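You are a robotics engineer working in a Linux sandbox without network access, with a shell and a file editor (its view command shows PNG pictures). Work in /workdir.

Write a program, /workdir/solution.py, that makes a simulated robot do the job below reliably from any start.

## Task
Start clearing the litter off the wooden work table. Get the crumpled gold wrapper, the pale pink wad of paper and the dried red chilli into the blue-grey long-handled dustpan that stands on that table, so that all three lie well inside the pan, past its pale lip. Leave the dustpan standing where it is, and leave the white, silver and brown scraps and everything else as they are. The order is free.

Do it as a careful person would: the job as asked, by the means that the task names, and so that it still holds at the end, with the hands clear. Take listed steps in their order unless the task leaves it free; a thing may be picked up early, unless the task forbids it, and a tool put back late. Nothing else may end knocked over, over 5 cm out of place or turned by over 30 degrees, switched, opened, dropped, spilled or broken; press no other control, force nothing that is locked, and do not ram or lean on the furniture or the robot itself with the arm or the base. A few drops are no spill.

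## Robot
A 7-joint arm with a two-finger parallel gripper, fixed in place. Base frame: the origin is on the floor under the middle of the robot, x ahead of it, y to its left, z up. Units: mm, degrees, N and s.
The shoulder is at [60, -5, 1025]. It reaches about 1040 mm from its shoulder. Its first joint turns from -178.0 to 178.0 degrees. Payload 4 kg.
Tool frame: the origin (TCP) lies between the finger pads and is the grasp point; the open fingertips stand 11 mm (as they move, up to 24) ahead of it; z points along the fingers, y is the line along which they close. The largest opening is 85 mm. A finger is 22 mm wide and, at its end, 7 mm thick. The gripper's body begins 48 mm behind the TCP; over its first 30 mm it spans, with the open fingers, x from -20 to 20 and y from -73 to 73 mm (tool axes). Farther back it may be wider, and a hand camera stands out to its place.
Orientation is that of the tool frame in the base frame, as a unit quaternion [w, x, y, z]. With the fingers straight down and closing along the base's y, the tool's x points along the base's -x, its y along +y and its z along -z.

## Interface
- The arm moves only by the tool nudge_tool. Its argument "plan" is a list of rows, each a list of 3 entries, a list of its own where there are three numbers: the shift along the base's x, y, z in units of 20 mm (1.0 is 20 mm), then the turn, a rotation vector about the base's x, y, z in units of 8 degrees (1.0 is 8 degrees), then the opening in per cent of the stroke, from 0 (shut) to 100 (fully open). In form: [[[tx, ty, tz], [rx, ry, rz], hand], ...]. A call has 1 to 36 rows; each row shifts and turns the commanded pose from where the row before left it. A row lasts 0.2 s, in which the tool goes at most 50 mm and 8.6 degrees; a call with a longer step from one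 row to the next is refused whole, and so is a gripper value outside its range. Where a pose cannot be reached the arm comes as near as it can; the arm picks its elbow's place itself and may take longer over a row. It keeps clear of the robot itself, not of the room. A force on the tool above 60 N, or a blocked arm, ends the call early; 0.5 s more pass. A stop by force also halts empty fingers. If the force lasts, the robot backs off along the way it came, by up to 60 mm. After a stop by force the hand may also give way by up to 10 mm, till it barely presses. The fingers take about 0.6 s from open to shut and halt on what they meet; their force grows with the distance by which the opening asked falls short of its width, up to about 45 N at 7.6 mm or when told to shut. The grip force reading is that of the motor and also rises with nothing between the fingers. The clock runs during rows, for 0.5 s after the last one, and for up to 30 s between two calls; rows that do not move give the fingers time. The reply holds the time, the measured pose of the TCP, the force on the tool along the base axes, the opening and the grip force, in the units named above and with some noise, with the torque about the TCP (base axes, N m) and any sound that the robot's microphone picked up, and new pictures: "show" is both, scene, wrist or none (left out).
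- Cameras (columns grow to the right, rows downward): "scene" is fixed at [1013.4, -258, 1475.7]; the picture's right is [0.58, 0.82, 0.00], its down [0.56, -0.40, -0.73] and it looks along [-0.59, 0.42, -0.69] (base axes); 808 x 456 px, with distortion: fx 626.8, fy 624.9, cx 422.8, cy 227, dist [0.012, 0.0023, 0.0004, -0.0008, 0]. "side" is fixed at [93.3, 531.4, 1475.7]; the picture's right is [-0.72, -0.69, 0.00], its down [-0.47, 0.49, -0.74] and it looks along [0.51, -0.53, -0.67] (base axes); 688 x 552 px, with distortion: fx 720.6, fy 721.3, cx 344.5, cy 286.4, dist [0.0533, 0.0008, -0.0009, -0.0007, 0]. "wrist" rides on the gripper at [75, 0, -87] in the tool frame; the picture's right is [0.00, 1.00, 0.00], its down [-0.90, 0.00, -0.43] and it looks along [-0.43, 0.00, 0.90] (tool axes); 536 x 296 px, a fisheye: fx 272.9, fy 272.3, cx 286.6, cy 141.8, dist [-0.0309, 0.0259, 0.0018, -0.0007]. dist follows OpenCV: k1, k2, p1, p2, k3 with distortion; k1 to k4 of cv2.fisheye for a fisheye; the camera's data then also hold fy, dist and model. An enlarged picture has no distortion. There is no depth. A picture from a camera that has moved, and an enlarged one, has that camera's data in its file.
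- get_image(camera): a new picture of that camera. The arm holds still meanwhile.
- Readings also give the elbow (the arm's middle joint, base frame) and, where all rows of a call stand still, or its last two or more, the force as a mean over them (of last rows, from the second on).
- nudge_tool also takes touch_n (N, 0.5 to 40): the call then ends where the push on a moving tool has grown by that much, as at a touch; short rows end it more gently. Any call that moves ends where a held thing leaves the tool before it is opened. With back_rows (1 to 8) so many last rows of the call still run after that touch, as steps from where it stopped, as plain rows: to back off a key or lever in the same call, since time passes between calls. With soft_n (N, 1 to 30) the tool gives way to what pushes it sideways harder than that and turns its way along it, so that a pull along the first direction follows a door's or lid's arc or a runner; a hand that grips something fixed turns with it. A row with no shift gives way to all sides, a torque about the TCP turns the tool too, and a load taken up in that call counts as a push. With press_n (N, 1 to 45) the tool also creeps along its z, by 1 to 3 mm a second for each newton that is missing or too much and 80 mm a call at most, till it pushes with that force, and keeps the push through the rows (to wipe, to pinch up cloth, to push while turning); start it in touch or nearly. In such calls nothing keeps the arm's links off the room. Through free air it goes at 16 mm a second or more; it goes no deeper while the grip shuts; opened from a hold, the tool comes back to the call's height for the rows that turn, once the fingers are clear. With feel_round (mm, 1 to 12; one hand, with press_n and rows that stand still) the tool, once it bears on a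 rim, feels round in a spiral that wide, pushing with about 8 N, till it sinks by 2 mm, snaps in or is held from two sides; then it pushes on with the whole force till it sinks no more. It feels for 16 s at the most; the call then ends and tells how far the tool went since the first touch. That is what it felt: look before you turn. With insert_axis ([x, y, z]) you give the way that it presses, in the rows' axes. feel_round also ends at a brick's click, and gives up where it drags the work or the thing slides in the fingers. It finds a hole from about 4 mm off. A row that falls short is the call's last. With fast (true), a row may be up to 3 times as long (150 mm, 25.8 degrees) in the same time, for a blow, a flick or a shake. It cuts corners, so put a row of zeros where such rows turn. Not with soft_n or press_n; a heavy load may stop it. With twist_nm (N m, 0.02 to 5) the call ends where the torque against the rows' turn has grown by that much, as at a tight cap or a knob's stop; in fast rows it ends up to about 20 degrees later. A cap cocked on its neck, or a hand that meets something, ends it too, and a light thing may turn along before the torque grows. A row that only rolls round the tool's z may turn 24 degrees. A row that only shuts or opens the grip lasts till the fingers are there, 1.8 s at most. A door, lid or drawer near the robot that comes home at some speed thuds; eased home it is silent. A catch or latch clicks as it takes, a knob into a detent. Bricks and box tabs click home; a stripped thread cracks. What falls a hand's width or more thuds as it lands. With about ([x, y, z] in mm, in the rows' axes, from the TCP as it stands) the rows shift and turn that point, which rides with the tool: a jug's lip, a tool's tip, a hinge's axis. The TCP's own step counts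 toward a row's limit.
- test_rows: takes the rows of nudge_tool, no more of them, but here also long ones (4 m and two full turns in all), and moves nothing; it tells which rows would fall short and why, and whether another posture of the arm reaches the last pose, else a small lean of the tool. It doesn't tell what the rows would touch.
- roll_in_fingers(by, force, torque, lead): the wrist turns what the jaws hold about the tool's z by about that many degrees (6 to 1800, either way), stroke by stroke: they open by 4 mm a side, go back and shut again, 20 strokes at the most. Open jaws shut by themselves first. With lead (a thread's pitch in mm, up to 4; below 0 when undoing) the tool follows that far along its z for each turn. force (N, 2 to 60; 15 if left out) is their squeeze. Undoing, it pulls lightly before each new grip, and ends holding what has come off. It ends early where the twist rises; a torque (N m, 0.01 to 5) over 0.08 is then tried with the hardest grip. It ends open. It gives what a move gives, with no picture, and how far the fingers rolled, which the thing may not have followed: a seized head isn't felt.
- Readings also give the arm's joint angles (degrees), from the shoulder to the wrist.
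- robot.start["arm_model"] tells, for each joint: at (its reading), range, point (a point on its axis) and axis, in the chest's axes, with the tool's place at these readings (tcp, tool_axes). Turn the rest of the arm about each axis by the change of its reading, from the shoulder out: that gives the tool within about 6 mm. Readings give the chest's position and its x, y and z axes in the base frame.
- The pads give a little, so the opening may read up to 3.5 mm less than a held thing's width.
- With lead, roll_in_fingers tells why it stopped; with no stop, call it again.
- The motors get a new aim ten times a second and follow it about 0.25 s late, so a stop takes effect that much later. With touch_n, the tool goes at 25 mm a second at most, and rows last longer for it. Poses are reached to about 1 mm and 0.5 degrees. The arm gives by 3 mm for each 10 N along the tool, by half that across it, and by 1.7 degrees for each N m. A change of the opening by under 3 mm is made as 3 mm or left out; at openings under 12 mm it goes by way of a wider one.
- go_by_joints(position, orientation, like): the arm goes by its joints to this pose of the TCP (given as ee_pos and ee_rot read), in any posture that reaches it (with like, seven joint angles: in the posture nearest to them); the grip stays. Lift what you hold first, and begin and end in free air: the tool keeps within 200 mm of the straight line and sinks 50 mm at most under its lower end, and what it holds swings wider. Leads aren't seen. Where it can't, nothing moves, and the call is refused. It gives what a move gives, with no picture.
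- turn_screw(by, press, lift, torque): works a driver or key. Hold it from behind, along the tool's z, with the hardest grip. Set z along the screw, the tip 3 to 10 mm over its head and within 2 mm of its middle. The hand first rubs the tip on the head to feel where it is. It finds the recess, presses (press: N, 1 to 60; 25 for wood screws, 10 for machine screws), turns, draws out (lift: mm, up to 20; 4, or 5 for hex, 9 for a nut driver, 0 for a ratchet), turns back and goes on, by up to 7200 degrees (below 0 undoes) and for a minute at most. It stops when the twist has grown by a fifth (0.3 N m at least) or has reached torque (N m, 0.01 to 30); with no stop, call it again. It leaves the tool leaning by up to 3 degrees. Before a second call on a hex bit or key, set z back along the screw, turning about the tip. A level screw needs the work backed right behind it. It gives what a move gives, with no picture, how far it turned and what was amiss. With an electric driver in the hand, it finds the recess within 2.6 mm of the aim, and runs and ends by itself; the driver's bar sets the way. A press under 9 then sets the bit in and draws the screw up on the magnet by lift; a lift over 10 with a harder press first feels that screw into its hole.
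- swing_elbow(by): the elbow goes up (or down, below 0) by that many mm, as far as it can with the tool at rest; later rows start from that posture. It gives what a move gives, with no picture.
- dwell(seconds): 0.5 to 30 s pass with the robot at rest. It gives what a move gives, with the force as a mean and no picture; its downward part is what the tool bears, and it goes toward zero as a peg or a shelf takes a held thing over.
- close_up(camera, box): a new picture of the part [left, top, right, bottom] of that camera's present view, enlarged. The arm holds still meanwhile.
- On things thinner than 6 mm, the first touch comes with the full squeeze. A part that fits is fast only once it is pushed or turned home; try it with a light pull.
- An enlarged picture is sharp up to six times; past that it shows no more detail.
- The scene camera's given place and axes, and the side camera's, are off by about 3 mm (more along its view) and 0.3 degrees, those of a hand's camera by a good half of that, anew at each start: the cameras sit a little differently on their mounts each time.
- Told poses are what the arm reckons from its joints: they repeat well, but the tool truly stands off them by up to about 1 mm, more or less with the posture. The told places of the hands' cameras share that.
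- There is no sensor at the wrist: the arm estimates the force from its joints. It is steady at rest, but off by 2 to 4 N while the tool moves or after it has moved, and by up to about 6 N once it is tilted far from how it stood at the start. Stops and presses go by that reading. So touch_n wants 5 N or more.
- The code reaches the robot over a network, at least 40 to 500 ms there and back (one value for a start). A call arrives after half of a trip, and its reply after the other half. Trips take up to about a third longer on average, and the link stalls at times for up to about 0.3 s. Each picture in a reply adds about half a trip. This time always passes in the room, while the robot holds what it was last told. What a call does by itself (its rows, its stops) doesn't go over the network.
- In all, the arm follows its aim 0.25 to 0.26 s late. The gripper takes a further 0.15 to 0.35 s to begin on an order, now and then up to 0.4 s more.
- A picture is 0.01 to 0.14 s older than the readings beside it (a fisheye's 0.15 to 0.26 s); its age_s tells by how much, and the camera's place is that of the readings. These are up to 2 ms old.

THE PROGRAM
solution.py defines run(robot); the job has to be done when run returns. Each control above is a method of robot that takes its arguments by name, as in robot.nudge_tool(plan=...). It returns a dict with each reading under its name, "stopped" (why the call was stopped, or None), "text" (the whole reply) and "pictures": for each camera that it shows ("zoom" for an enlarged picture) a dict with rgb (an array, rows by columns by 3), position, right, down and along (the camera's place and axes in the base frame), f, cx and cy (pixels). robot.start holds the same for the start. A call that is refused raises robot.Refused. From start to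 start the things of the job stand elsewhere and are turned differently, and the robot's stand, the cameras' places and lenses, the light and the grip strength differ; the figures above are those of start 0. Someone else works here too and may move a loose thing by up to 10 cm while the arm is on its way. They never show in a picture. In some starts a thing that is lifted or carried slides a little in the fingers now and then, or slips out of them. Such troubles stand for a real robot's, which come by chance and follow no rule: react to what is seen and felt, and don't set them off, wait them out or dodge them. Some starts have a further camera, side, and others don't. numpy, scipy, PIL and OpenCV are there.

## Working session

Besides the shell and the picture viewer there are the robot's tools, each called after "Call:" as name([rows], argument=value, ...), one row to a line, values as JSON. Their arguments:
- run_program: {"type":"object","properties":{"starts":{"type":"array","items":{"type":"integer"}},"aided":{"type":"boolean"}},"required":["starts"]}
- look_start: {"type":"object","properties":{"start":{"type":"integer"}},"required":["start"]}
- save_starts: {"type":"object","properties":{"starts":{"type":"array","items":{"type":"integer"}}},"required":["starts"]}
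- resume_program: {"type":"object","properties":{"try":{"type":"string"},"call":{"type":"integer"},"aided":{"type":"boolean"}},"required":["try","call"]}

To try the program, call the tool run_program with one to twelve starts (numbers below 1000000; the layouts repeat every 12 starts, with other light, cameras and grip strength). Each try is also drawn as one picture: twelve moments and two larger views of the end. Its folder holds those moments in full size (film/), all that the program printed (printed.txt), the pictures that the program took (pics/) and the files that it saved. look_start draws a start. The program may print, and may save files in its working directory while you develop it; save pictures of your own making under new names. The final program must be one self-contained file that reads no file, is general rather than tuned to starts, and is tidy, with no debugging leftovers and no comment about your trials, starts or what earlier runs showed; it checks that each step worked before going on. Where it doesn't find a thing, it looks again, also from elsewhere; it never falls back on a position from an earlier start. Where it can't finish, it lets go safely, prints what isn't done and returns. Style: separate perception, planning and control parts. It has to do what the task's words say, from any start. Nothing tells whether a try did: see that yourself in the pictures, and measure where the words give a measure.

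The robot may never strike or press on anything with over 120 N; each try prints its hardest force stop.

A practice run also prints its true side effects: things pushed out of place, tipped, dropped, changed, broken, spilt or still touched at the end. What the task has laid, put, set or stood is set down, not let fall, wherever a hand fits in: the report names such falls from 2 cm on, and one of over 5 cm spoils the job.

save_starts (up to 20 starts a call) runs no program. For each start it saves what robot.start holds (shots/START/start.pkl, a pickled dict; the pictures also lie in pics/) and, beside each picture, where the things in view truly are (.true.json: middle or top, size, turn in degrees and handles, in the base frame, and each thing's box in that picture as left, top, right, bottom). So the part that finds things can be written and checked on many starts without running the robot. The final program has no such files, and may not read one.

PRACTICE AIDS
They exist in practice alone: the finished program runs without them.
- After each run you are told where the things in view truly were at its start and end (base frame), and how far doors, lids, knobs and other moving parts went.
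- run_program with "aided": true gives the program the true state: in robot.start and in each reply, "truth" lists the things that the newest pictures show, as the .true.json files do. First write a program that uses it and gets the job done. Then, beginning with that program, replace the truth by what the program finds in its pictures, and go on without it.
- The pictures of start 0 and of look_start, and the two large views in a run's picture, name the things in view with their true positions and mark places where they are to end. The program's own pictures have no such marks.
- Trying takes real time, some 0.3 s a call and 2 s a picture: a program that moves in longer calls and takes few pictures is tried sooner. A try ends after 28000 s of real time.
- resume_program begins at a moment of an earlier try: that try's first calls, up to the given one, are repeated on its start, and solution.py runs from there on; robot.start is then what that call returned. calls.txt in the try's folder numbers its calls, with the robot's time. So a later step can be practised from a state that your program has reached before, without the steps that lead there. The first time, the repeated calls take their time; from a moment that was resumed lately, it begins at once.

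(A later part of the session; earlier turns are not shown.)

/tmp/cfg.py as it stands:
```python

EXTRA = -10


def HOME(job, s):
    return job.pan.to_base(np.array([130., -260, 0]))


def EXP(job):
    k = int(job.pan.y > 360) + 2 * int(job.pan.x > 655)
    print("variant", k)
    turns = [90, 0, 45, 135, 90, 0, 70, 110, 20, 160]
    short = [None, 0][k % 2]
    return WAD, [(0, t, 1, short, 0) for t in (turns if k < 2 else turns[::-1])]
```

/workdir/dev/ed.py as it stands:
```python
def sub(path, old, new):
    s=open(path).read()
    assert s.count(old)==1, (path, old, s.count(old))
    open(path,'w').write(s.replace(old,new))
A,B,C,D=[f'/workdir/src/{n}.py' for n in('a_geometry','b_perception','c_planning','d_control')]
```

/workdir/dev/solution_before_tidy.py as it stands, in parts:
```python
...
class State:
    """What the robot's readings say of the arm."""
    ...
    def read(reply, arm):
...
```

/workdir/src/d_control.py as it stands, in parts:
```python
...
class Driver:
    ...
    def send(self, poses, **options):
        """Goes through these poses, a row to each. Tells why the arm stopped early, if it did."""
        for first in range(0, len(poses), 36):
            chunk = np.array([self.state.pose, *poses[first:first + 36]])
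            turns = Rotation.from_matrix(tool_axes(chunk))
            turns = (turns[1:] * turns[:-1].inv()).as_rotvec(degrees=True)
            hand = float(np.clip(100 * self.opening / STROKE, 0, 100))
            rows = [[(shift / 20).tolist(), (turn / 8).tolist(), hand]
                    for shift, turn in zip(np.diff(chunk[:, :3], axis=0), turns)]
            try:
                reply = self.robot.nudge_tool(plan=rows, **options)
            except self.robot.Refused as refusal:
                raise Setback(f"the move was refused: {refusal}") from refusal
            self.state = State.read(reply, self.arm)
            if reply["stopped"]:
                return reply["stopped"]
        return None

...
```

Call:
run_program(starts=[200,201,202,203,204,205,206,207,208,209,210,211], aided=false)

```text
start 200: the program ran to its end; ended at 154 s after 87 calls; force stops 0; side effects: toffee wrapper was let fall 4 cm into its place; picture: runs/027_start200/film.png
truly, at the start (base frame, mm): paper wad middle [613.0, -71.0, 793.0], turned 179.0 degrees; blue dustpan top [601.0, 361.0, 783.0], turned -45.0 degrees; toffee wrapper middle [216.0, 402.0, 791.0], turned -140.0 degrees; dried chilli middle [461.0, 192.0, 786.0], turned -81.0 degrees; paper scrap middle [753.0, 88.0, 781.0], its own corners [[778.0, 79.0, 780.0], [766.0, 101.0, 783.0], [733.0, 116.0, 786.0], [741.0, 61.0, 780.0]], 100% lying open; blue dustpan middle [634.0, 394.0, 1223.0], turned -45.0 degrees; seed husk middle [764.0, 226.0, 783.0], turned 73.0 degrees
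truly, at the end (base frame, mm): paper wad middle [647.0, 331.0, 796.0], turned 175.0 degrees; blue dustpan top [601.0, 361.0, 783.0], turned -45.0 degrees; toffee wrapper middle [538.0, 346.0, 794.0], turned 101.0 degrees; dried chilli middle [604.0, 328.0, 789.0], turned -75.0 degrees; blue dustpan middle [634.0, 394.0, 1223.0], turned -45.0 degrees; seed husk middle [764.0, 226.0, 783.0], turned 73.0 degrees; foil shred middle [460.0, 488.0, 783.0], turned -68.0 degrees; bristles middle [693.0, 543.0, 810.0], turned to -0.9 degrees (shut -50.0, open 50.0); paper scrap middle [753.0, 88.0, 781.0], its own corners [[778.0, 79.0, 780.0], [766.0, 101.0, 783.0], [733.0, 116.0, 786.0], [741.0, 61.0, 780.0]], 100% lying open; bristles middle [693.0, 543.0, 790.0], turned to 0.0 degrees (shut -50.0, open 50.0); grey bin lid button middle [503.0, 651.0, 1079.0], slid to -0.0 (shut 0.0, open 4.0); paper wad middle [898.0, 304.0, 797.0], turned 135.0 degrees; bristles middle [734.0, 583.0, 810.0], turned to -0.9 degrees (shut -50.0, open 50.0); bristles middle [734.0, 583.0, 790.0], turned to 0.0 degrees (shut -50.0, open 50.0); paper wad middle [332.0, 530.0, 796.0], turned 10.0 degrees; grey bin middle [563.0, 700.0, 930.0], turned -45.0 degrees
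truly, parts that move: grey bin lid button slides from 0 (shut) to 4 (open) mm: -0 at the start, -0 to -0 on the way, -0 at the end; bristles turns from -50 (shut) to 50 (open) degrees: -0.9 at the start, -0.9 to -0.9 on the way, -0.9 at the end; bristles turns from -50 (shut) to 50 (open) degrees: 0 at the start, 0 to 0 on the way, 0 at the end; bristles turns from -50 (shut) to 50 (open) degrees: -0.9 at the start, -0.9 to -0.9 on the way, -0.9 at the end; bristles turns from -50 (shut) to 50 (open) degrees: 0 at the start, 0 to 0 on the way, 0 at the end; bristles turns from -50 (shut) to 50 (open) degrees: -0.9 at the start, -0.9 to -0.9 on the way, -0.9 at the end; bristles turns from -50 (shut) to 50 (open) degrees: 0 at the start, 0 to 0 on the way, 0 at the end
gold wrapper: the arm didn't get there: stopped in row 23: the held thing left the tool; the commanded pose is now the measured one
All three pieces lie well inside the dustpan.

start 201: the program ran to its end; ended at 158 s after 89 calls; force stops 0; side effects: none; picture: runs/027_start201/film.png
truly, at the start (base frame, mm): paper wad middle [713.0, -178.0, 793.0], turned 134.0 degrees; blue dustpan top [601.0, 361.0, 783.0], turned -45.0 degrees; toffee wrapper middle [103.0, 357.0, 791.0], turned 78.0 degrees; dried chilli middle [642.0, 144.0, 786.0], turned 24.0 degrees; blue dustpan middle [634.0, 394.0, 1223.0], turned -45.0 degrees; paper scrap middle [753.0, 88.0, 781.0], its own corners [[778.0, 79.0, 780.0], [766.0, 101.0, 783.0], [733.0, 116.0, 786.0], [741.0, 61.0, 780.0]], 100% lying open; foil shred middle [460.0, 488.0, 783.0], turned -68.0 degrees
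truly, at the end (base frame, mm): paper wad middle [599.0, 286.0, 796.0], turned 121.0 degrees; blue dustpan top [601.0, 361.0, 783.0], turned -45.0 degrees; toffee wrapper middle [545.0, 392.0, 794.0], turned 10.0 degrees; dried chilli middle [623.0, 345.0, 789.0], turned 0.0 degrees; blue dustpan middle [634.0, 394.0, 1223.0], turned -45.0 degrees; foil shred middle [460.0, 488.0, 783.0], turned -68.0 degrees; grey bin lid middle [569.0, 718.0, 1086.0], turned to 0.8 degrees (shut 0.0, open 92.0)
truly, parts that move: bristles turns from -50 (shut) to 50 (open) degrees: -0.9 at the start, -0.9 to -0.9 on the way, -0.9 at the end; bristles turns from -50 (shut) to 50 (open) degrees: 0 at the start, 0 to 0 on the way, 0 at the end; bristles turns from -50 (shut) to 50 (open) degrees: -0.9 at the start, -0.9 to -0.9 on the way, -0.9 at the end; bristles turns from -50 (shut) to 50 (open) degrees: 0 at the start, 0 to 0 on the way, 0 at the end; grey bin lid turns from 0 (shut) to 92 (open) degrees: 0.8 at the start, 0.8 to 0.8 on the way, 0.8 at the end
All three pieces lie well inside the dustpan.

start 202: the program ran to its end; ended at 161 s after 82 calls; force stops 0; side effects: none; picture: runs/027_start202/film.png
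truly, at the start (base frame, mm): paper wad middle [675.0, -170.0, 793.0], turned 151.0 degrees; blue dustpan top [636.0, 325.0, 783.0], turned -45.0 degrees; toffee wrapper middle [243.0, 423.0, 791.0], turned -43.0 degrees; dried chilli middle [420.0, 41.0, 786.0], turned 95.0 degrees; blue dustpan middle [669.0, 358.0, 1223.0], turned -45.0 degrees; paper scrap middle [788.0, 53.0, 781.0], its own corners [[814.0, 44.0, 780.0], [802.0, 66.0, 783.0], [768.0, 80.0, 786.0], [776.0, 26.0, 780.0]], 100% lying open; seed husk middle [799.0, 191.0, 783.0], turned 73.0 degrees; left work table drawer middle [505.0, 211.0, 662.0], slid to 0.0 (shut 0.0, open 330.0)
truly, at the end (base frame, mm): paper wad middle [678.0, 287.0, 796.0], turned 176.0 degrees; blue dustpan top [636.0, 325.0, 783.0], turned -45.0 degrees; toffee wrapper middle [586.0, 318.0, 794.0], turned -103.0 degrees; dried chilli middle [623.0, 331.0, 789.0], turned 101.0 degrees; blue dustpan middle [669.0, 358.0, 1223.0], turned -45.0 degrees; seed husk middle [799.0, 191.0, 783.0], turned 73.0 degrees; foil shred middle [495.0, 453.0, 783.0], turned -68.0 degrees; bristles middle [729.0, 507.0, 810.0], turned to -0.9 degrees (shut -50.0, open 50.0); paper scrap middle [788.0, 53.0, 781.0], its own corners [[814.0, 44.0, 780.0], [802.0, 66.0, 783.0], [768.0, 80.0, 786.0], [776.0, 26.0, 780.0]], 100% lying open; bristles middle [729.0, 508.0, 790.0], turned to 0.0 degrees (shut -50.0, open 50.0); paper wad middle [933.0, 269.0, 797.0], turned 135.0 degrees; grey bin lid button middle [538.0, 616.0, 1079.0], slid to -0.0 (shut 0.0, open 4.0); left work table drawer middle [505.0, 211.0, 662.0], slid to 0.0 (shut 0.0, open 330.0); bristles middle [769.0, 548.0, 810.0], turned to -0.9 degrees (shut -50.0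, open 50.0); bristles middle [769.0, 548.0, 790.0], turned to 0.0 degrees (shut -50.0, open 50.0); paper wad middle [368.0, 495.0, 796.0], turned 10.0 degrees
truly, parts that move: left work table drawer slides from 0 (shut) to 330 (open) mm: 0 at the start, 0 to 0 on the way, 0 at the end; grey bin lid button slides from 0 (shut) to 4 (open) mm: -0 at the start, -0 to -0 on the way, -0 at the end; grey bin lid turns from 0 (shut) to 92 (open) degrees: 0.8 at the start, 0.8 to 0.8 on the way, 0.8 at the end; bristles turns from -50 (shut) to 50 (open) degrees: -0.9 at the start, -0.9 to -0.9 on the way, -0.9 at the end; bristles turns from -50 (shut) to 50 (open) degrees: 0 at the start, 0 to 0 on the way, 0 at the end; bristles turns from -50 (shut) to 50 (open) degrees: -0.9 at the start, -0.9 to -0.9 on the way, -0.9 at the end; bristles turns from -50 (shut) to 50 (open) degrees: 0 at the start, 0 to 0 on the way, 0 at the end; bristles turns from -50 (shut) to 50 (open) degrees: -0.9 at the start, -0.9 to -0.9 on the way, -0.9 at the end
All three pieces lie well inside the dustpan.

start 203: the program ran to its end; ended at 157 s after 99 calls; force stops 0; side effects: toffee wrapper was let fall 3 cm into its place; picture: runs/027_start203/film.png
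truly, at the start (base frame, mm): paper wad middle [819.0, 109.0, 793.0], turned 126.0 degrees; blue dustpan top [636.0, 325.0, 783.0], turned -45.0 degrees; toffee wrapper middle [319.0, 291.0, 791.0], turned 19.0 degrees; dried chilli middle [316.0, 159.0, 786.0], turned 92.0 degrees; paper wad middle [368.0, 495.0, 796.0], turned 10.0 degrees; foil shred middle [495.0, 453.0, 783.0], turned -68.0 degrees; blue dustpan middle [669.0, 358.0, 1223.0], turned -45.0 degrees; grey bin lid button middle [538.0, 616.0, 1079.0], slid to -0.0 (shut 0.0, open 4.0); left work table drawer middle [505.0, 211.0, 662.0], slid to 0.0 (shut 0.0, open 330.0)
truly, at the end (base frame, mm): paper wad middle [680.0, 291.0, 796.0], turned 109.0 degrees; blue dustpan top [637.0, 325.0, 783.0], turned -45.0 degrees; toffee wrapper middle [617.0, 335.0, 794.0], turned -34.0 degrees; dried chilli middle [590.0, 301.0, 789.0], turned 131.0 degrees; blue dustpan middle [670.0, 358.0, 1223.0], turned -45.0 degrees; seed husk middle [799.0, 191.0, 783.0], turned 73.0 degrees; foil shred middle [495.0, 453.0, 783.0], turned -68.0 degrees; bristles middle [729.0, 507.0, 810.0], turned to -0.9 degrees (shut -50.0, open 50.0); paper scrap middle [788.0, 53.0, 781.0], its own corners [[814.0, 44.0, 780.0], [802.0, 66.0, 783.0], [768.0, 80.0, 786.0], [776.0, 26.0, 780.0]], 100% lying open; bristles middle [729.0, 508.0, 790.0], turned to 0.0 degrees (shut -50.0, open 50.0); left work table drawer middle [505.0, 211.0, 662.0], slid to 0.0 (shut 0.0, open 330.0); grey bin lid button middle [538.0, 616.0, 1079.0], slid to -0.0 (shut 0.0, open 4.0); paper wad middle [933.0, 269.0, 797.0], turned 135.0 degrees; bristles middle [769.0, 548.0, 810.0], turned to -0.9 degrees (shut -50.0, open 50.0); bristles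 middle [769.0, 548.0, 790.0], turned to 0.0 degrees (shut -50.0, open 50.0); paper wad middle [368.0, 495.0, 796.0], turned 10.0 degrees
truly, parts that move: grey bin lid button slides from 0 (shut) to 4 (open) mm: -0 at the start, -0 to -0 on the way, -0 at the end; left work table drawer slides from 0 (shut) to 330 (open) mm: 0 at the start, 0 to 0 on the way, 0 at the end; bristles turns from -50 (shut) to 50 (open) degrees: -0.9 at the start, -0.9 to -0.9 on the way, -0.9 at the end; bristles turns from -50 (shut) to 50 (open) degrees: 0 at the start, 0 to 0 on the way, 0 at the end; bristles turns from -50 (shut) to 50 (open) degrees: -0.9 at the start, -0.9 to -0.9 on the way, -0.9 at the end; bristles turns from -50 (shut) to 50 (open) degrees: 0 at the start, 0 to 0 on the way, 0 at the end; bristles turns from -50 (shut) to 50 (open) degrees: -0.9 at the start, -0.9 to -0.9 on the way, -0.9 at the end; bristles turns from -50 (shut) to 50 (open) degrees: 0 at the start, 0 to 0 on the way, 0 at the end
gold wrapper: the arm didn't get there: stopped in row 6: the held thing left the tool; the commanded pose is now the measured one
All three pieces lie well inside the dustpan.

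start 204: the program ran to its end; ended at 168 s after 86 calls; force stops 0; side effects: none; picture: runs/027_start204/film.png
truly, at the start (base frame, mm): paper wad middle [665.0, 6.0, 793.0], turned -177.0 degrees; blue dustpan top [636.0, 325.0, 783.0], turned -45.0 degrees; toffee wrapper middle [515.0, 108.0, 791.0], turned -127.0 degrees; dried chilli middle [448.0, 119.0, 786.0], turned -138.0 degrees; paper scrap middle [788.0, 53.0, 781.0], its own corners [[814.0, 44.0, 780.0], [802.0, 66.0, 783.0], [768.0, 80.0, 786.0], [776.0, 26.0, 780.0]], 100% lying open
truly, at the end (base frame, mm): paper wad middle [665.0, 300.0, 796.0], turned 173.0 degrees; blue dustpan top [636.0, 325.0, 783.0], turned -45.0 degrees; toffee wrapper middle [573.0, 332.0, 794.0], turned -134.0 degrees; dried chilli middle [621.0, 307.0, 789.0], turned -92.0 degrees; blue dustpan middle [669.0, 358.0, 1223.0], turned -45.0 degrees; seed husk middle [799.0, 191.0, 783.0], turned 73.0 degrees; bristles middle [729.0, 507.0, 810.0], turned to -0.9 degrees (shut -50.0, open 50.0); bristles middle [729.0, 508.0, 790.0], turned to 0.0 degrees (shut -50.0, open 50.0); paper scrap middle [788.0, 53.0, 781.0], its own corners [[814.0, 44.0, 780.0], [802.0, 66.0, 783.0], [768.0, 80.0, 786.0], [776.0, 26.0, 780.0]], 100% lying open; grey bin lid button middle [538.0, 616.0, 1079.0], slid to -0.0 (shut 0.0, open 4.0); paper wad middle [933.0, 269.0, 797.0], turned 135.0 degrees; bristles middle [769.0, 548.0, 810.0], turned to -0.9 degrees (shut -50.0, open 50.0); bristles middle [769.0, 548.0, 790.0], turned to 0.0 degrees (shut -50.0, open 50.0); paper wad middle [368.0, 495.0, 796.0], turned 10.0 degrees; grey bin middle [598.0, 664.0, 930.0], turned -45.0 degrees; bristles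 middle [810.0, 588.0, 810.0], turned to -0.9 degrees (shut -50.0, open 50.0)
truly, parts that move: bristles turns from -50 (shut) to 50 (open) degrees: -0.9 at the start, -0.9 to -0.9 on the way, -0.9 at the end; bristles turns from -50 (shut) to 50 (open) degrees: 0 at the start, 0 to 0 on the way, 0 at the end; bristles turns from -50 (shut) to 50 (open) degrees: -0.9 at the start, -0.9 to -0.9 on the way, -0.9 at the end; bristles turns from -50 (shut) to 50 (open) degrees: 0 at the start, 0 to 0 on the way, 0 at the end; bristles turns from -50 (shut) to 50 (open) degrees: -0.9 at the start, -0.9 to -0.9 on the way, -0.9 at the end; bristles turns from -50 (shut) to 50 (open) degrees: 0 at the start, 0 to 0 on the way, 0 at the end; bristles turns from -50 (shut) to 50 (open) degrees: -0.9 at the start, -0.9 to -0.9 on the way, -0.9 at the end; grey bin lid button slides from 0 (shut) to 4 (open) mm: -0 at the start, -0 to -0 on the way, -0 at the end
All three pieces lie well inside the dustpan.

start 205: the program ran to its end; ended at 196 s after 110 calls; force stops 0; side effects: none; picture: runs/027_start205/film.png
truly, at the start (base frame, mm): paper wad middle [622.0, 112.0, 793.0], turned 113.0 degrees; blue dustpan top [636.0, 396.0, 783.0], turned -45.0 degrees; toffee wrapper middle [361.0, 181.0, 791.0], turned -87.0 degrees; dried chilli middle [426.0, 314.0, 786.0], turned 48.0 degrees; blue dustpan middle [669.0, 429.0, 1223.0], turned -45.0 degrees; paper scrap middle [788.0, 123.0, 781.0], its own corners [[814.0, 115.0, 780.0], [802.0, 136.0, 783.0], [768.0, 151.0, 786.0], [776.0, 97.0, 780.0]], 100% lying open
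truly, at the end (base frame, mm): paper wad middle [593.0, 423.0, 796.0], turned 72.0 degrees; blue dustpan top [636.0, 396.0, 783.0], turned -45.0 degrees; toffee wrapper middle [649.0, 338.0, 794.0], turned -9.0 degrees; dried chilli middle [655.0, 380.0, 789.0], turned 1.0 degrees; blue dustpan middle [669.0, 429.0, 1223.0], turned -45.0 degrees; foil shred middle [495.0, 523.0, 783.0], turned -68.0 degrees; grey bin lid button middle [538.0, 687.0, 1079.0], slid to -0.0 (shut 0.0, open 4.0); bristles middle [729.0, 578.0, 810.0], turned to -0.9 degrees (shut -50.0, open 50.0); bristles middle [729.0, 578.0, 790.0], turned to 0.0 degrees (shut -50.0, open 50.0); seed husk middle [799.0, 262.0, 783.0], turned 73.0 degrees; paper wad middle [368.0, 566.0, 796.0], turned 10.0 degrees; grey bin middle [598.0, 735.0, 930.0], turned -45.0 degrees; bristles middle [769.0, 619.0, 810.0], turned to -0.9 degrees (shut -50.0, open 50.0); grey bin lid middle [605.0, 753.0, 1086.0], turned to 0.8 degrees (shut 0.0, open 92.0); bristles middle [769.0, 619.0, 790.0], turned to 0.0 degrees (shut -50.0, open 50.0); paper scrap middle [788.0, 123.0, 781.0], its own corners [[814.0, 115.0, 780.0], [802.0, 136.0, 783.0], [768.0, 151.0, 786.0], [776.0, 97.0, 780.0]], 100% lying open
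truly, parts that move: grey bin lid button slides from 0 (shut) to 4 (open) mm: -0 at the start, -0 to -0 on the way, -0 at the end; grey bin lid turns from 0 (shut) to 92 (open) degrees: 0.8 at the start, 0.8 to 0.8 on the way, 0.8 at the end; bristles turns from -50 (shut) to 50 (open) degrees: -0.9 at the start, -0.9 to -0.9 on the way, -0.9 at the end; bristles turns from -50 (shut) to 50 (open) degrees: 0 at the start, 0 to 0 on the way, 0 at the end; bristles turns from -50 (shut) to 50 (open) degrees: -0.9 at the start, -0.9 to -0.9 on the way, -0.9 at the end; bristles turns from -50 (shut) to 50 (open) degrees: 0 at the start, 0 to 0 on the way, 0 at the end; bristles turns from -50 (shut) to 50 (open) degrees: -0.9 at the start, -0.9 to -0.9 on the way, -0.9 at the end; bristles turns from -50 (shut) to 50 (open) degrees: 0 at the start, 0 to 0 on the way, 0 at the end
gold wrapper: the arm didn't get there: stopped in row 18: the held thing left the tool; the commanded pose is now the measured one
All three pieces lie well inside the dustpan.

start 206: the program ran to its end; ended at 198 s after 109 calls; force stops 0; side effects: none; picture: runs/027_start206/film.png
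truly, at the start (base frame, mm): paper wad middle [604.0, -95.0, 793.0], turned -94.0 degrees; blue dustpan top [672.0, 361.0, 783.0], turned -45.0 degrees; toffee wrapper middle [553.0, 229.0, 791.0], turned -85.0 degrees; dried chilli middle [447.0, 146.0, 786.0], turned 23.0 degrees
truly, at the end (base frame, mm): paper wad middle [660.0, 414.0, 796.0], turned -32.0 degrees; blue dustpan top [672.0, 361.0, 783.0], turned -45.0 degrees; toffee wrapper middle [689.0, 296.0, 794.0], turned -30.0 degrees; dried chilli middle [662.0, 346.0, 789.0], turned -18.0 degrees; blue dustpan middle [705.0, 394.0, 1223.0], turned -45.0 degrees; foil shred middle [530.0, 488.0, 783.0], turned -68.0 degrees; seed husk middle [834.0, 226.0, 783.0], turned 73.0 degrees; bristles middle [764.0, 543.0, 810.0], turned to -0.9 degrees (shut -50.0, open 50.0); bristles middle [764.0, 543.0, 790.0], turned to 0.0 degrees (shut -50.0, open 50.0); paper scrap middle [824.0, 88.0, 781.0], its own corners [[849.0, 79.0, 780.0], [837.0, 101.0, 783.0], [803.0, 116.0, 786.0], [812.0, 61.0, 780.0]], 100% lying open; paper wad middle [403.0, 530.0, 796.0], turned 10.0 degrees; bristles middle [805.0, 583.0, 810.0], turned to -0.9 degrees (shut -50.0, open 50.0); bristles middle [804.0, 583.0, 790.0], turned to 0.0 degrees (shut -50.0, open 50.0); paper wad middle [969.0, 304.0, 797.0], turned 135.0 degrees; grey bin middle [633.0, 700.0, 930.0], turned -45.0 degrees; grey bin lid middle [640.0, 718.0, 1086.0], turned to 0.8 degrees (shut 0.0, open 92.0)
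truly, parts that move: bristles turns from -50 (shut) to 50 (open) degrees: -0.9 at the start, -0.9 to -0.9 on the way, -0.9 at the end; bristles turns from -50 (shut) to 50 (open) degrees: 0 at the start, 0 to 0 on the way, 0 at the end; bristles turns from -50 (shut) to 50 (open) degrees: -0.9 at the start, -0.9 to -0.9 on the way, -0.9 at the end; bristles turns from -50 (shut) to 50 (open) degrees: 0 at the start, 0 to 0 on the way, 0 at the end; bristles turns from -50 (shut) to 50 (open) degrees: -0.9 at the start, -0.9 to -0.9 on the way, -0.9 at the end; bristles turns from -50 (shut) to 50 (open) degrees: 0 at the start, 0 to 0 on the way, 0 at the end; grey bin lid turns from 0 (shut) to 92 (open) degrees: 0.8 at the start, 0.8 to 0.8 on the way, 0.8 at the end
pink wad: the fingers shut on nothing
All three pieces lie well inside the dustpan.

start 207: the program ran to its end; ended at 151 s after 88 calls; force stops 0; side effects: toffee wrapper was let fall 4 cm into its place; picture: runs/027_start207/film.png
truly, at the start (base frame, mm): paper wad middle [514.0, -474.0, 793.0], turned 136.0 degrees; blue dustpan top [680.0, -270.0, 783.0], turned -90.0 degrees; toffee wrapper middle [333.0, 62.0, 791.0], turned -9.0 degrees; dried chilli middle [389.0, -497.0, 786.0], turned 74.0 degrees; blue dustpan middle [727.0, -270.0, 1223.0], turned -90.0 degrees; paper scrap middle [595.0, -570.0, 781.0], its own corners [[607.0, -594.0, 780.0], [613.0, -570.0, 783.0], [600.0, -536.0, 786.0], [568.0, -580.0, 780.0]], 100% lying open; foil shred middle [670.0, -80.0, 783.0], turned -113.0 degrees
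truly, at the end (base frame, mm): paper wad middle [698.0, -309.0, 796.0], turned 68.0 degrees; blue dustpan top [680.0, -270.0, 783.0], turned -90.0 degrees; toffee wrapper middle [666.0, -238.0, 794.0], turned -63.0 degrees; dried chilli middle [635.0, -256.0, 789.0], turned 93.0 degrees; blue dustpan middle [727.0, -270.0, 1223.0], turned -90.0 degrees; grey bin lid button middle [816.0, 5.0, 1079.0], slid to -0.0 (shut 0.0, open 4.0); foil shred middle [670.0, -80.0, 783.0], turned -113.0 degrees; seed husk middle [700.0, -480.0, 783.0], turned 28.0 degrees
truly, parts that move: grey bin lid button slides from 0 (shut) to 4 (open) mm: -0 at the start, -0 to -0 on the way, -0 at the end; bristles turns from -50 (shut) to 50 (open) degrees: -0.9 at the start, -0.9 to -0.9 on the way, -0.9 at the end; bristles turns from -50 (shut) to 50 (open) degrees: 0 at the start, 0 to 0 on the way, 0 at the end; bristles turns from -50 (shut) to 50 (open) degrees: -0.9 at the start, -0.9 to -0.9 on the way, -0.9 at the end; bristles turns from -50 (shut) to 50 (open) degrees: 0 at the start, 0 to 0 on the way, 0 at the end; bristles turns from -50 (shut) to 50 (open) degrees: -0.9 at the start, -0.9 to -0.9 on the way, -0.9 at the end; bristles turns from -50 (shut) to 50 (open) degrees: 0 at the start, 0 to 0 on the way, 0 at the end; bristles turns from -50 (shut) to 50 (open) degrees: -0.9 at the start, -0.9 to -0.9 on the way, -0.9 at the end
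gold wrapper: the arm didn't get there: stopped in row 26: the held thing left the tool; the commanded pose is now the measured one
All three pieces lie well inside the dustpan.

start 208: the program ran to its end; ended at 209 s after 106 calls; force stops 0; side effects: none; picture: runs/027_start208/film.png
truly, at the start (base frame, mm): paper wad middle [694.0, -44.0, 793.0], turned 141.0 degrees; blue dustpan top [636.0, 325.0, 783.0], turned -45.0 degrees; toffee wrapper middle [232.0, 423.0, 791.0], turned 174.0 degrees; dried chilli middle [330.0, 200.0, 786.0], turned -175.0 degrees; blue dustpan middle [669.0, 358.0, 1223.0], turned -45.0 degrees; left work table drawer middle [505.0, 211.0, 662.0], slid to 0.0 (shut 0.0, open 330.0); paper scrap middle [788.0, 53.0, 781.0], its own corners [[814.0, 44.0, 780.0], [802.0, 66.0, 783.0], [768.0, 80.0, 786.0], [776.0, 26.0, 780.0]], 100% lying open
truly, at the end (base frame, mm): paper wad middle [603.0, 371.0, 796.0], turned 105.0 degrees; blue dustpan top [636.0, 325.0, 783.0], turned -45.0 degrees; toffee wrapper middle [641.0, 258.0, 794.0], turned 172.0 degrees; dried chilli middle [599.0, 330.0, 789.0], turned 161.0 degrees; blue dustpan middle [669.0, 358.0, 1223.0], turned -45.0 degrees; seed husk middle [799.0, 191.0, 783.0], turned 73.0 degrees; foil shred middle [495.0, 453.0, 783.0], turned -68.0 degrees; bristles middle [729.0, 507.0, 810.0], turned to -0.9 degrees (shut -50.0, open 50.0); paper scrap middle [788.0, 53.0, 781.0], its own corners [[814.0, 44.0, 780.0], [802.0, 66.0, 783.0], [768.0, 80.0, 786.0], [776.0, 26.0, 780.0]], 100% lying open; bristles middle [729.0, 508.0, 790.0], turned to 0.0 degrees (shut -50.0, open 50.0); grey bin lid button middle [538.0, 616.0, 1079.0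], slid to -0.0 (shut 0.0, open 4.0); left work table drawer middle [505.0, 211.0, 662.0], slid to 0.0 (shut 0.0, open 330.0); paper wad middle [933.0, 269.0, 797.0], turned 135.0 degrees; bristles middle [769.0, 548.0, 810.0], turned to -0.9 degrees (shut -50.0, open 50.0); bristles middle [769.0, 548.0, 790.0], turned to 0.0 degrees (shut -50.0, open 50.0); paper wad middle [368.0, 495.0, 796.0], turned 10.0 degrees
truly, parts that move: left work table drawer slides from 0 (shut) to 330 (open) mm: 0 at the start, 0 to 0 on the way, 0 at the end; grey bin lid button slides from 0 (shut) to 4 (open) mm: -0 at the start, -0 to -0 on the way, -0 at the end; bristles turns from -50 (shut) to 50 (open) degrees: -0.9 at the start, -0.9 to -0.9 on the way, -0.9 at the end; bristles turns from -50 (shut) to 50 (open) degrees: 0 at the start, 0 to 0 on the way, 0 at the end; bristles turns from -50 (shut) to 50 (open) degrees: -0.9 at the start, -0.9 to -0.9 on the way, -0.9 at the end; bristles turns from -50 (shut) to 50 (open) degrees: 0 at the start, 0 to 0 on the way, 0 at the end; bristles turns from -50 (shut) to 50 (open) degrees: -0.9 at the start, -0.9 to -0.9 on the way, -0.9 at the end; grey bin lid turns from 0 (shut) to 92 (open) degrees: 0.8 at the start, 0.8 to 0.8 on the way, 0.8 at the end
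gold wrapper: the arm didn't get there: stopped in row 12: the held thing left the tool; the commanded pose is now the measured one
All three pieces lie well inside the dustpan.

start 209: the program ran to its end; ended at 158 s after 85 calls; force stops 0; side effects: none; picture: runs/027_start209/film.png
truly, at the start (base frame, mm): paper wad middle [541.0, 101.0, 793.0], turned -15.0 degrees; blue dustpan top [601.0, 361.0, 783.0], turned -45.0 degrees; toffee wrapper middle [338.0, 123.0, 791.0], turned 104.0 degrees; dried chilli middle [669.0, 137.0, 786.0], turned -5.0 degrees; blue dustpan middle [634.0, 394.0, 1223.0], turned -45.0 degrees; paper scrap middle [753.0, 88.0, 781.0], its own corners [[778.0, 79.0, 780.0], [766.0, 101.0, 783.0], [733.0, 116.0, 786.0], [741.0, 61.0, 780.0]], 100% lying open; seed husk middle [764.0, 226.0, 783.0], turned 73.0 degrees; foil shred middle [460.0, 488.0, 783.0], turned -68.0 degrees
truly, at the end (base frame, mm): paper wad middle [598.0, 408.0, 798.0], turned -48.0 degrees; blue dustpan top [601.0, 361.0, 783.0], turned -45.0 degrees; toffee wrapper middle [620.0, 361.0, 794.0], turned 75.0 degrees; dried chilli middle [574.0, 318.0, 789.0], turned -60.0 degrees; blue dustpan middle [634.0, 394.0, 1223.0], turned -45.0 degrees; foil shred middle [460.0, 488.0, 783.0], turned -68.0 degrees; seed husk middle [764.0, 226.0, 783.0], turned 73.0 degrees; bristles middle [693.0, 543.0, 810.0], turned to -0.9 degrees (shut -50.0, open 50.0); bristles middle [693.0, 543.0, 790.0], turned to 0.0 degrees (shut -50.0, open 50.0); paper scrap middle [753.0, 88.0, 781.0], its own corners [[778.0, 79.0, 780.0], [766.0, 101.0, 783.0], [733.0, 116.0, 786.0], [741.0, 61.0, 780.0]], 100% lying open; paper wad middle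 [332.0, 530.0, 796.0], turned 10.0 degrees; bristles middle [734.0, 583.0, 810.0], turned to -0.9 degrees (shut -50.0, open 50.0); bristles middle [734.0, 583.0, 790.0], turned to 0.0 degrees (shut -50.0, open 50.0); grey bin middle [563.0, 700.0, 930.0], turned -45.0 degrees; paper wad middle [898.0, 304.0, 797.0], turned 135.0 degrees
truly, parts that move: bristles turns from -50 (shut) to 50 (open) degrees: -0.9 at the start, -0.9 to -0.9 on the way, -0.9 at the end; bristles turns from -50 (shut) to 50 (open) degrees: 0 at the start, 0 to 0 on the way, 0 at the end; bristles turns from -50 (shut) to 50 (open) degrees: -0.9 at the start, -0.9 to -0.9 on the way, -0.9 at the end; bristles turns from -50 (shut) to 50 (open) degrees: 0 at the start, 0 to 0 on the way, 0 at the end
All three pieces lie well inside the dustpan.

start 210: the program ran to its end; ended at 161 s after 84 calls; force stops 0; side effects: none; picture: runs/027_start210/film.png
truly, at the start (base frame, mm): paper wad middle [665.0, -139.0, 793.0], turned -106.0 degrees; blue dustpan top [636.0, 325.0, 783.0], turned -45.0 degrees; toffee wrapper middle [234.0, 230.0, 791.0], turned -168.0 degrees; dried chilli middle [326.0, 120.0, 786.0], turned -24.0 degrees
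truly, at the end (base frame, mm): paper wad middle [617.0, 367.0, 796.0], turned -99.0 degrees; blue dustpan top [636.0, 325.0, 783.0], turned -45.0 degrees; toffee wrapper middle [642.0, 265.0, 794.0], turned -47.0 degrees; dried chilli middle [641.0, 307.0, 789.0], turned -19.0 degrees; blue dustpan middle [669.0, 358.0, 1223.0], turned -45.0 degrees; seed husk middle [799.0, 191.0, 783.0], turned 73.0 degrees; foil shred middle [495.0, 453.0, 783.0], turned -68.0 degrees; bristles middle [729.0, 507.0, 810.0], turned to -0.9 degrees (shut -50.0, open 50.0); paper scrap middle [788.0, 53.0, 781.0], its own corners [[814.0, 44.0, 780.0], [802.0, 66.0, 783.0], [768.0, 80.0, 786.0], [776.0, 26.0, 780.0]], 100% lying open; bristles middle [729.0, 508.0, 790.0], turned to 0.0 degrees (shut -50.0, open 50.0); paper wad middle [933.0, 269.0, 797.0], turned 135.0 degrees; grey bin lid button middle [538.0, 616.0, 1079.0], slid to -0.0 (shut 0.0, open 4.0); bristles middle [769.0, 548.0, 810.0], turned to -0.9 degrees (shut -50.0, open 50.0); bristles middle [769.0, 548.0, 790.0], turned to 0.0 degrees (shut -50.0, open 50.0); paper wad middle [368.0, 495.0, 796.0], turned 10.0 degrees; grey bin middle [598.0, 664.0, 930.0], turned -45.0 degrees
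truly, parts that move: grey bin lid button slides from 0 (shut) to 4 (open) mm: -0 at the start, -0 to -0 on the way, -0 at the end; bristles turns from -50 (shut) to 50 (open) degrees: -0.9 at the start, -0.9 to -0.9 on the way, -0.9 at the end; bristles turns from -50 (shut) to 50 (open) degrees: 0 at the start, 0 to 0 on the way, 0 at the end; bristles turns from -50 (shut) to 50 (open) degrees: -0.9 at the start, -0.9 to -0.9 on the way, -0.9 at the end; bristles turns from -50 (shut) to 50 (open) degrees: 0 at the start, 0 to 0 on the way, 0 at the end; bristles turns from -50 (shut) to 50 (open) degrees: -0.9 at the start, -0.9 to -0.9 on the way, -0.9 at the end; bristles turns from -50 (shut) to 50 (open) degrees: 0 at the start, 0 to 0 on the way, 0 at the end
All three pieces lie well inside the dustpan.

start 211: the program ran to its end; ended at 167 s after 84 calls; force stops 0; side effects: none; picture: runs/027_start211/film.png
truly, at the start (base frame, mm): paper wad middle [800.0, -18.0, 793.0], turned 53.0 degrees; blue dustpan top [743.0, 312.0, 783.0], turned 139.0 degrees; toffee wrapper middle [358.0, 195.0, 791.0], turned 148.0 degrees; dried chilli middle [431.0, 102.0, 786.0], turned 55.0 degrees; blue dustpan middle [712.0, 277.0, 1223.0], turned 139.0 degrees; paper scrap middle [859.0, 53.0, 781.0], its own corners [[884.0, 44.0, 780.0], [872.0, 66.0, 783.0], [839.0, 80.0, 786.0], [847.0, 26.0, 780.0]], 100% lying open; seed husk middle [870.0, 191.0, 783.0], turned 73.0 degrees
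truly, at the end (base frame, mm): paper wad middle [683.0, 349.0, 796.0], turned 121.0 degrees; blue dustpan top [744.0, 312.0, 783.0], turned 139.0 degrees; toffee wrapper middle [785.0, 337.0, 794.0], turned 64.0 degrees; dried chilli middle [730.0, 363.0, 789.0], turned 96.0 degrees; blue dustpan middle [713.0, 277.0, 1223.0], turned 139.0 degrees; grey bin lid button middle [609.0, 616.0, 1079.0], slid to -0.0 (shut 0.0, open 4.0); grey bin lid middle [676.0, 683.0, 1086.0], turned to 0.8 degrees (shut 0.0, open 92.0); grey bin middle [669.0, 664.0, 930.0], turned -45.0 degrees; foil shred middle [566.0, 453.0, 783.0], turned -68.0 degrees; paper wad middle [438.0, 495.0, 796.0], turned 10.0 degrees; bristles middle [799.0, 507.0, 810.0], turned to -0.9 degrees (shut -50.0, open 50.0); bristles middle [799.0, 508.0, 790.0], turned to 0.0 degrees (shut -50.0, open 50.0)
truly, parts that move: grey bin lid button slides from 0 (shut) to 4 (open) mm: -0 at the start, -0 to -0 on the way, -0 at the end; grey bin lid turns from 0 (shut) to 92 (open) degrees: 0.8 at the start, 0.8 to 0.8 on the way, 0.8 at the end; bristles turns from -50 (shut) to 50 (open) degrees: -0.9 at the start, -0.9 to -0.9 on the way, -0.9 at the end; bristles turns from -50 (shut) to 50 (open) degrees: 0 at the start, 0 to 0 on the way, 0 at the end; bristles turns from -50 (shut) to 50 (open) degrees: -0.9 at the start, -0.9 to -0.9 on the way, -0.9 at the end; bristles turns from -50 (shut) to 50 (open) degrees: 0 at the start, 0 to 0 on the way, 0 at the end; bristles turns from -50 (shut) to 50 (open) degrees: -0.9 at the start, -0.9 to -0.9 on the way, -0.9 at the end; bristles turns from -50 (shut) to 50 (open) degrees: 0 at the start, 0 to 0 on the way, 0 at the end
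All three pieces lie well inside the dustpan.
```

```bash
cd /workdir && ls runs/027_start200 | head && for s in 200 203; do echo == $s; cut -c1-260 runs/027_start$s/calls.txt | sed -n 25,70p; done
```

```text
calls.txt
film
film.png
pics
printed.txt
solution.py
== 200
25 41.1 s get_image
26 45.4 s nudge_tool
27 46.7 s nudge_tool
28 48.2 s nudge_tool
29 50.0 s nudge_tool
30 50.2 s get_image
31 55.1 s nudge_tool
32 55.3 s get_image
33 57.6 s nudge_tool
34 57.7 s get_image
35 59.8 s nudge_tool
36 66.0 s nudge_tool
37 67.3 s nudge_tool
38 68.9 s nudge_tool
39 70.5 s nudge_tool
40 72.1 s nudge_tool
41 73.2 s nudge_tool
42 74.7 s nudge_tool
43 75.8 s nudge_tool
44 77.1 s nudge_tool
45 78.2 s nudge_tool
46 80.3 s nudge_tool
47 80.5 s get_image
48 80.8 s get_image
49 87.7 s nudge_tool
50 87.9 s get_image
51 88.3 s get_image
52 91.3 s nudge_tool
53 91.5 s get_image
54 94.3 s nudge_tool
55 94.5 s get_image
56 94.8 s get_image
57 95.2 s get_image
58 100.9 s nudge_tool
59 101.0 s get_image
60 103.4 s nudge_tool
61 103.6 s get_image
62 105.9 s nudge_tool
63 107.2 s nudge_tool
64 113.3 s nudge_tool
65 114.5 s nudge_tool
66 116.1 s nudge_tool
67 117.7 s nudge_tool
68 118.8 s nudge_tool
69 119.9 s nudge_tool
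70 121.5 s nudge_tool
== 203
25 42.8 s nudge_tool
26 44.2 s nudge_tool
27 46.0 s nudge_tool
28 46.1 s get_image
29 46.4 s get_image
30 46.8 s get_image
31 47.0 s get_image
32 47.2 s get_image
33 51.3 s nudge_tool
34 51.4 s get_image
35 53.3 s nudge_tool
36 53.4 s get_image
37 55.6 s nudge_tool
38 61.6 s nudge_tool
39 62.8 s nudge_tool
40 64.3 s nudge_tool
41 65.5 s nudge_tool
42 66.7 s nudge_tool
43 68.1 s nudge_tool
44 69.3 s nudge_tool
45 70.7 s nudge_tool
46 71.9 s nudge_tool
47 73.5 s nudge_tool
48 75.6 s nudge_tool
49 75.7 s get_image
50 80.9 s nudge_tool
51 81.0 s get_image
52 81.3 s get_image
53 85.4 s nudge_tool
54 87.2 s nudge_tool
55 87.3 s get_image
56 87.5 s get_image
57 88.0 s get_image
58 88.2 s get_image
59 88.5 s get_image
60 91.0 s nudge_tool
61 91.1 s get_image
62 93.4 s nudge_tool
63 93.5 s get_image
64 93.7 s get_image
65 94.0 s get_image
66 102.0 s nudge_tool
67 102.2 s get_image
68 104.3 s nudge_tool
69 104.4 s get_image
70 106.7 s nudge_tool
```

View /workdir/runs/027_start200/film.png

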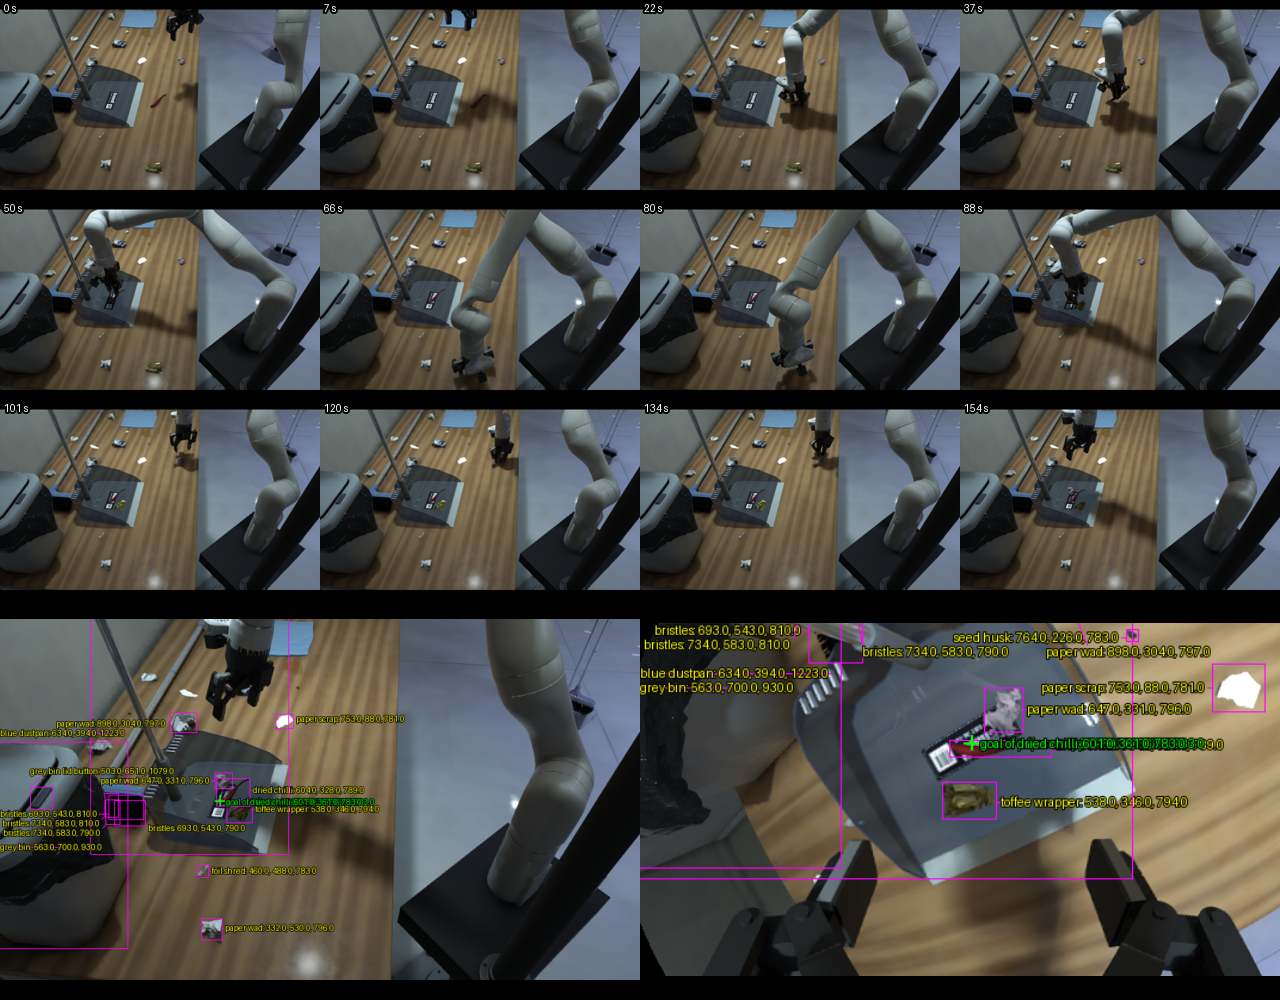

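```bash
cd /workdir && cp solution.py dev/solution_final_027.py && cat dev/build.sh src/e_dbg.py && grep -n "dbg(\|# DBG" src/*.py | cut -c1-260; ls dev; for s in 200 203 205 206 207 208; do echo $s; cat runs/027_start$s/printed.txt; done
```

```text
#!/bin/sh
cd /workdir; cat src/*.py > solution.py


def dbg(*a):
    np.set_printoptions(suppress=True, linewidth=200)
    with open("dbg.txt", "a") as f:
        print(*a, file=f)
src/d_control.py:159:                    dbg("SETBACK", kind.name, setback, self.driver.state.pose.round())
src/d_control.py:215:        dbg("pan", np.round([pan.x, pan.y, pan.table, pan.yaw], 1), round(match, 2))
src/d_control.py:219:                dbg("inpan", kind.name, self.pan.local(sighting.centre).round(), round(sighting.quality, 2), round(self.pan.depth_inside(sighting.balls)))
src/d_control.py:236:            dbg("track", camera, np.round([pan.x, pan.y, pan.table, pan.yaw], 1), round(match, 2), round(pan.distance_to(self.pan)), False)
src/d_control.py:241:                dbg("track", camera, np.round([pan.x, pan.y, pan.table, pan.yaw], 1), round(match, 2), round(pan.distance_to(self.pan)), True)
src/d_control.py:291:                dbg("travel", i, np.round(goal), "maxz", path[:, 2].max().round())
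src/d_control.py:333:            dbg("SETBACK second look")
src/d_control.py:339:        dbg("look", kind.name, found[0].centre.round(1), round(found[0].axis), round(found[0].quality, 2), "shift", round(norm(found[0].centre - sighting.centre), 1), "op", round(grasp.opening), "cost", round(grasp.cost, 1))
src/d_control.py:363:        dbg("felt", felt, touched, driver.state.pose.round(1))
src/d_control.py:373:        dbg("grip", driver.state.opening, driver.state.pose.round(1), hold.angle, round(wrap(2 * (driver.state.pose[3] - 90 - sighting.axis)) / 2), round(driver.opening, 1), driver.state.grip_force)
src/d_control.py:388:        self.look("wrist")  # DBG
src/d_control.py:399:            self.look("wrist")  # DBG
src/d_control.py:403:            dbg("drop", self.pan.local(drop).round(), (driver.state.pose - drop).round(1), driver.state.opening, driver.state.joints)
src/e_dbg.py:3:def dbg(*a):
build.sh
chroma.png
chroma.py
common.py
crops.png
crops.py
ed.py
exp1.py
exp2.py
exp3.py
exp4.py
exp5.py
exp6.py
exp7.py
exp8.py
final.py
hand.png
kin.py
m.py
m_scene_0.png
m_scene_12.png
m_scene_18.png
m_scene_6.png
m_side_0.png
m_side_12.png
m_side_18.png
m_side_6.png
m_wrist_0.png
m_wrist_12.png
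mkexp.sh
mont.py
noside.py
p.txt
p1.txt
p2.txt
pan_med.png
reg.py
rp.py
slices.png
solution_before_tidy.py
solution_final_027.py
sum.py
t1.py
t10.py
t11.py
t12.py
t13.py
t14.py
t15.py
t16.py
t17.py
t18.py
t19.py
t2.py
t20.py
t21.py
t22.py
t23.py
t24.py
t5.py
t6.py
t7.py
t8.py
t9.py
t_hand.py
t_map.py
t_perc.py
t_plan.py
t_rand.py
table_med.png
w.png
200
gold wrapper: the arm didn't get there: stopped in row 23: the held thing left the tool; the commanded pose is now the measured one
All three pieces lie well inside the dustpan.
203
gold wrapper: the arm didn't get there: stopped in row 6: the held thing left the tool; the commanded pose is now the measured one
All three pieces lie well inside the dustpan.
205
gold wrapper: the arm didn't get there: stopped in row 18: the held thing left the tool; the commanded pose is now the measured one
All three pieces lie well inside the dustpan.
206
pink wad: the fingers shut on nothing
All three pieces lie well inside the dustpan.
207
gold wrapper: the arm didn't get there: stopped in row 26: the held thing left the tool; the commanded pose is now the measured one
All three pieces lie well inside the dustpan.
208
gold wrapper: the arm didn't get there: stopped in row 12: the held thing left the tool; the commanded pose is now the measured one
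All three pieces lie well inside the dustpan.
```

```bash
cd /workdir && python3 - <<'E'
import sys; sys.path.insert(0,'dev')
from ed import *
sub(D,'''            self.state = State.read(reply, self.arm)
            if reply["stopped"]:
''','''            self.state = State.read(reply, self.arm)
            dbg("   send", round(reply["time"], 1), len(rows), "cmd", round(self.opening, 1), "w", reply["gripper_width"], "f", reply["gripper_force"], self.state.pose.round(), reply["stopped"], list(options))
            if reply["stopped"]:
''')
E
sh dev/build.sh; cat dev/mkexp.sh; cat dev/exp8.py
```

```text
#!/bin/sh
cd /workdir; cat src/*.py /tmp/cfg.py $1 | sed 's/^\( *\)print("DBG.*/\1pass/' > solution.py; python3 -c "import solution"
def run(robot):
    np.set_printoptions(precision=1, suppress=True, linewidth=200)
    rng = np.random.default_rng(int(robot.start["pictures"]["scene"]["rgb"].sum()) % 100000 + SEED)
    job = Job(robot); d = job.driver
    job.find_pan(); d.unfold(); job.inspect_pan(); job.pan = replace(job.pan, table=780.5)
    last = {}
    orig = robot.nudge_tool
    class R:
        def __getattr__(self, n): return getattr(robot, n)
        def nudge_tool(self, **k):
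            r = orig(**k); last['r'] = r; return r
    d.robot = R()
    def truth():
        for cam in ("wrist", "scene", "side"):
            if cam in robot.start["pictures"]:
                r = robot.get_image(camera=cam); last['img'] = r; last['cam'] = cam
                ts = [t for t in r.get("truth", []) if t["name"] == "toffee wrapper" and "centre" in t]
                if ts: return ts[0]
    s = job.locate(WRAPPER); s, nb = job.close_in(s)
    home = job.pan.to_base(np.array([*HOME, 0.]))
    t0 = truth()
    for n in range(N):
        try:
            if t0 is None or t0['centre'][2] < 770: dbg("EXP gone"); return
            c = np.array(t0['centre'][:2], float)
            facing = bearing(c - job.arm.shoulder[:2])
            if norm(c - d.state.pose[:2]) > 25 or last['cam'] != 'wrist':
                up = raised(d.state.pose, max(0, 875 - d.state.pose[2]))
                if job.pan.covers(c, 50): up[2] = 930
                d.follow([up, np.r_[c, up[2], facing, 0, 0]], opening=85); t0 = truth()
            f = find_litter(d.view('wrist', last['img']), WRAPPER, job.pan, Patch(*c, 100, 1.2))
            yaw = t0['yaw']; axis = f[0].axis if f else yaw
            ang, lag, tip, toss = TRIAL(rng, n, t0)
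            h = min((facing + wrap(axis + ang + 90 + k - facing) for k in (0, 180)), key=lambda x: abs(x - facing))
            per = "nosee"
            if f:
                sides = direction([h, h + 90]); along, across = sides @ (f[0].cells - f[0].centre[:2]).T
                low, high = np.percentile(across[abs(along) < 16], [0.5, 99.5])
                if t0['centre'][2] < 799: c = pinch(f[0], sides, WRAPPER.holds[lag])[0][:2]
                per = f"pax{wrap(2 * (axis - yaw)) / 2:.0f} seen{high-low:.0f}"
            pose = np.r_[c, 780.5 + 10, h, 0, 0]
            pose = backed_off(pose, -(lowest(from_tool(pose, fingertips(85))) - 780.5))
            d.follow([raised(d.state.pose, max(0, 860 - d.state.pose[2])), backed_off(pose, HOVER)], opening=85)
            d.feel_for(pose, 22)
            felt = lowest(from_tool(d.state.pose, fingertips(d.state.opening)))
            seq = ""; hold = WRAPPER.holds[lag]
            d.shut(hold, felt)
            z0 = d.state.pose[2]
            msg = f"EXP tilt{t0['tilt']} z{t0['centre'][2]:.0f} a{ang:.0f} lag{lag} tip{tip} {per} felt{felt-780:.0f} | w{d.state.opening:.1f} c{d.opening:.0f} f{last['r']['gripper_force']:.0f} "
            def held():
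                if not d.shut(hold): raise Setback("." * 37 + "empty")
            try:
                held()
                d.follow([raised(d.state.pose, CARRY_HEIGHT)], step=12); msg += f"lift{d.state.opening:.1f} "; held()
                top = np.r_[home[:2], d.state.pose[2], 0, 0, 0]
                top[3] = facing + rng.uniform(-100, 100)
                d.follow([top + (40, 20, 10, 20, 25, 0), top + (-20, -20, 10, -20, -25, 0), top], step=20); held()
                d.send([d.state.pose] * 25); held()
                msg += f"carry{d.state.opening:.1f} "
                if toss:
                    lean = 35 * direction(rng.uniform(0, 360)); d.follow([np.r_[top[:2], top[2] + 15, top[3], lean]]); d.grip(85); d.follow([raised(top, 35)])
                else:
                    d.feel_for(np.r_[top[:2], z0, top[3:]], 6); d.release(85); d.back_off(HOVER - APPROACH)
                t0 = truth(); msg += "OK"
            except Setback as e:
                at = d.state.pose[:2]; d.grip(85); d.follow([np.r_[at, 875, d.state.pose[3], 0, 0]]); t0 = truth()
                msg += f"LOST {str(e)[37:55]} flew{norm(t0['centre'][:2] - at) if t0 else -1:.0f}"
            dbg(msg, seq)
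        except Setback as e:
            dbg("EXP setback", e); d.grip(85); d.back_off(40); t0 = truth()
```

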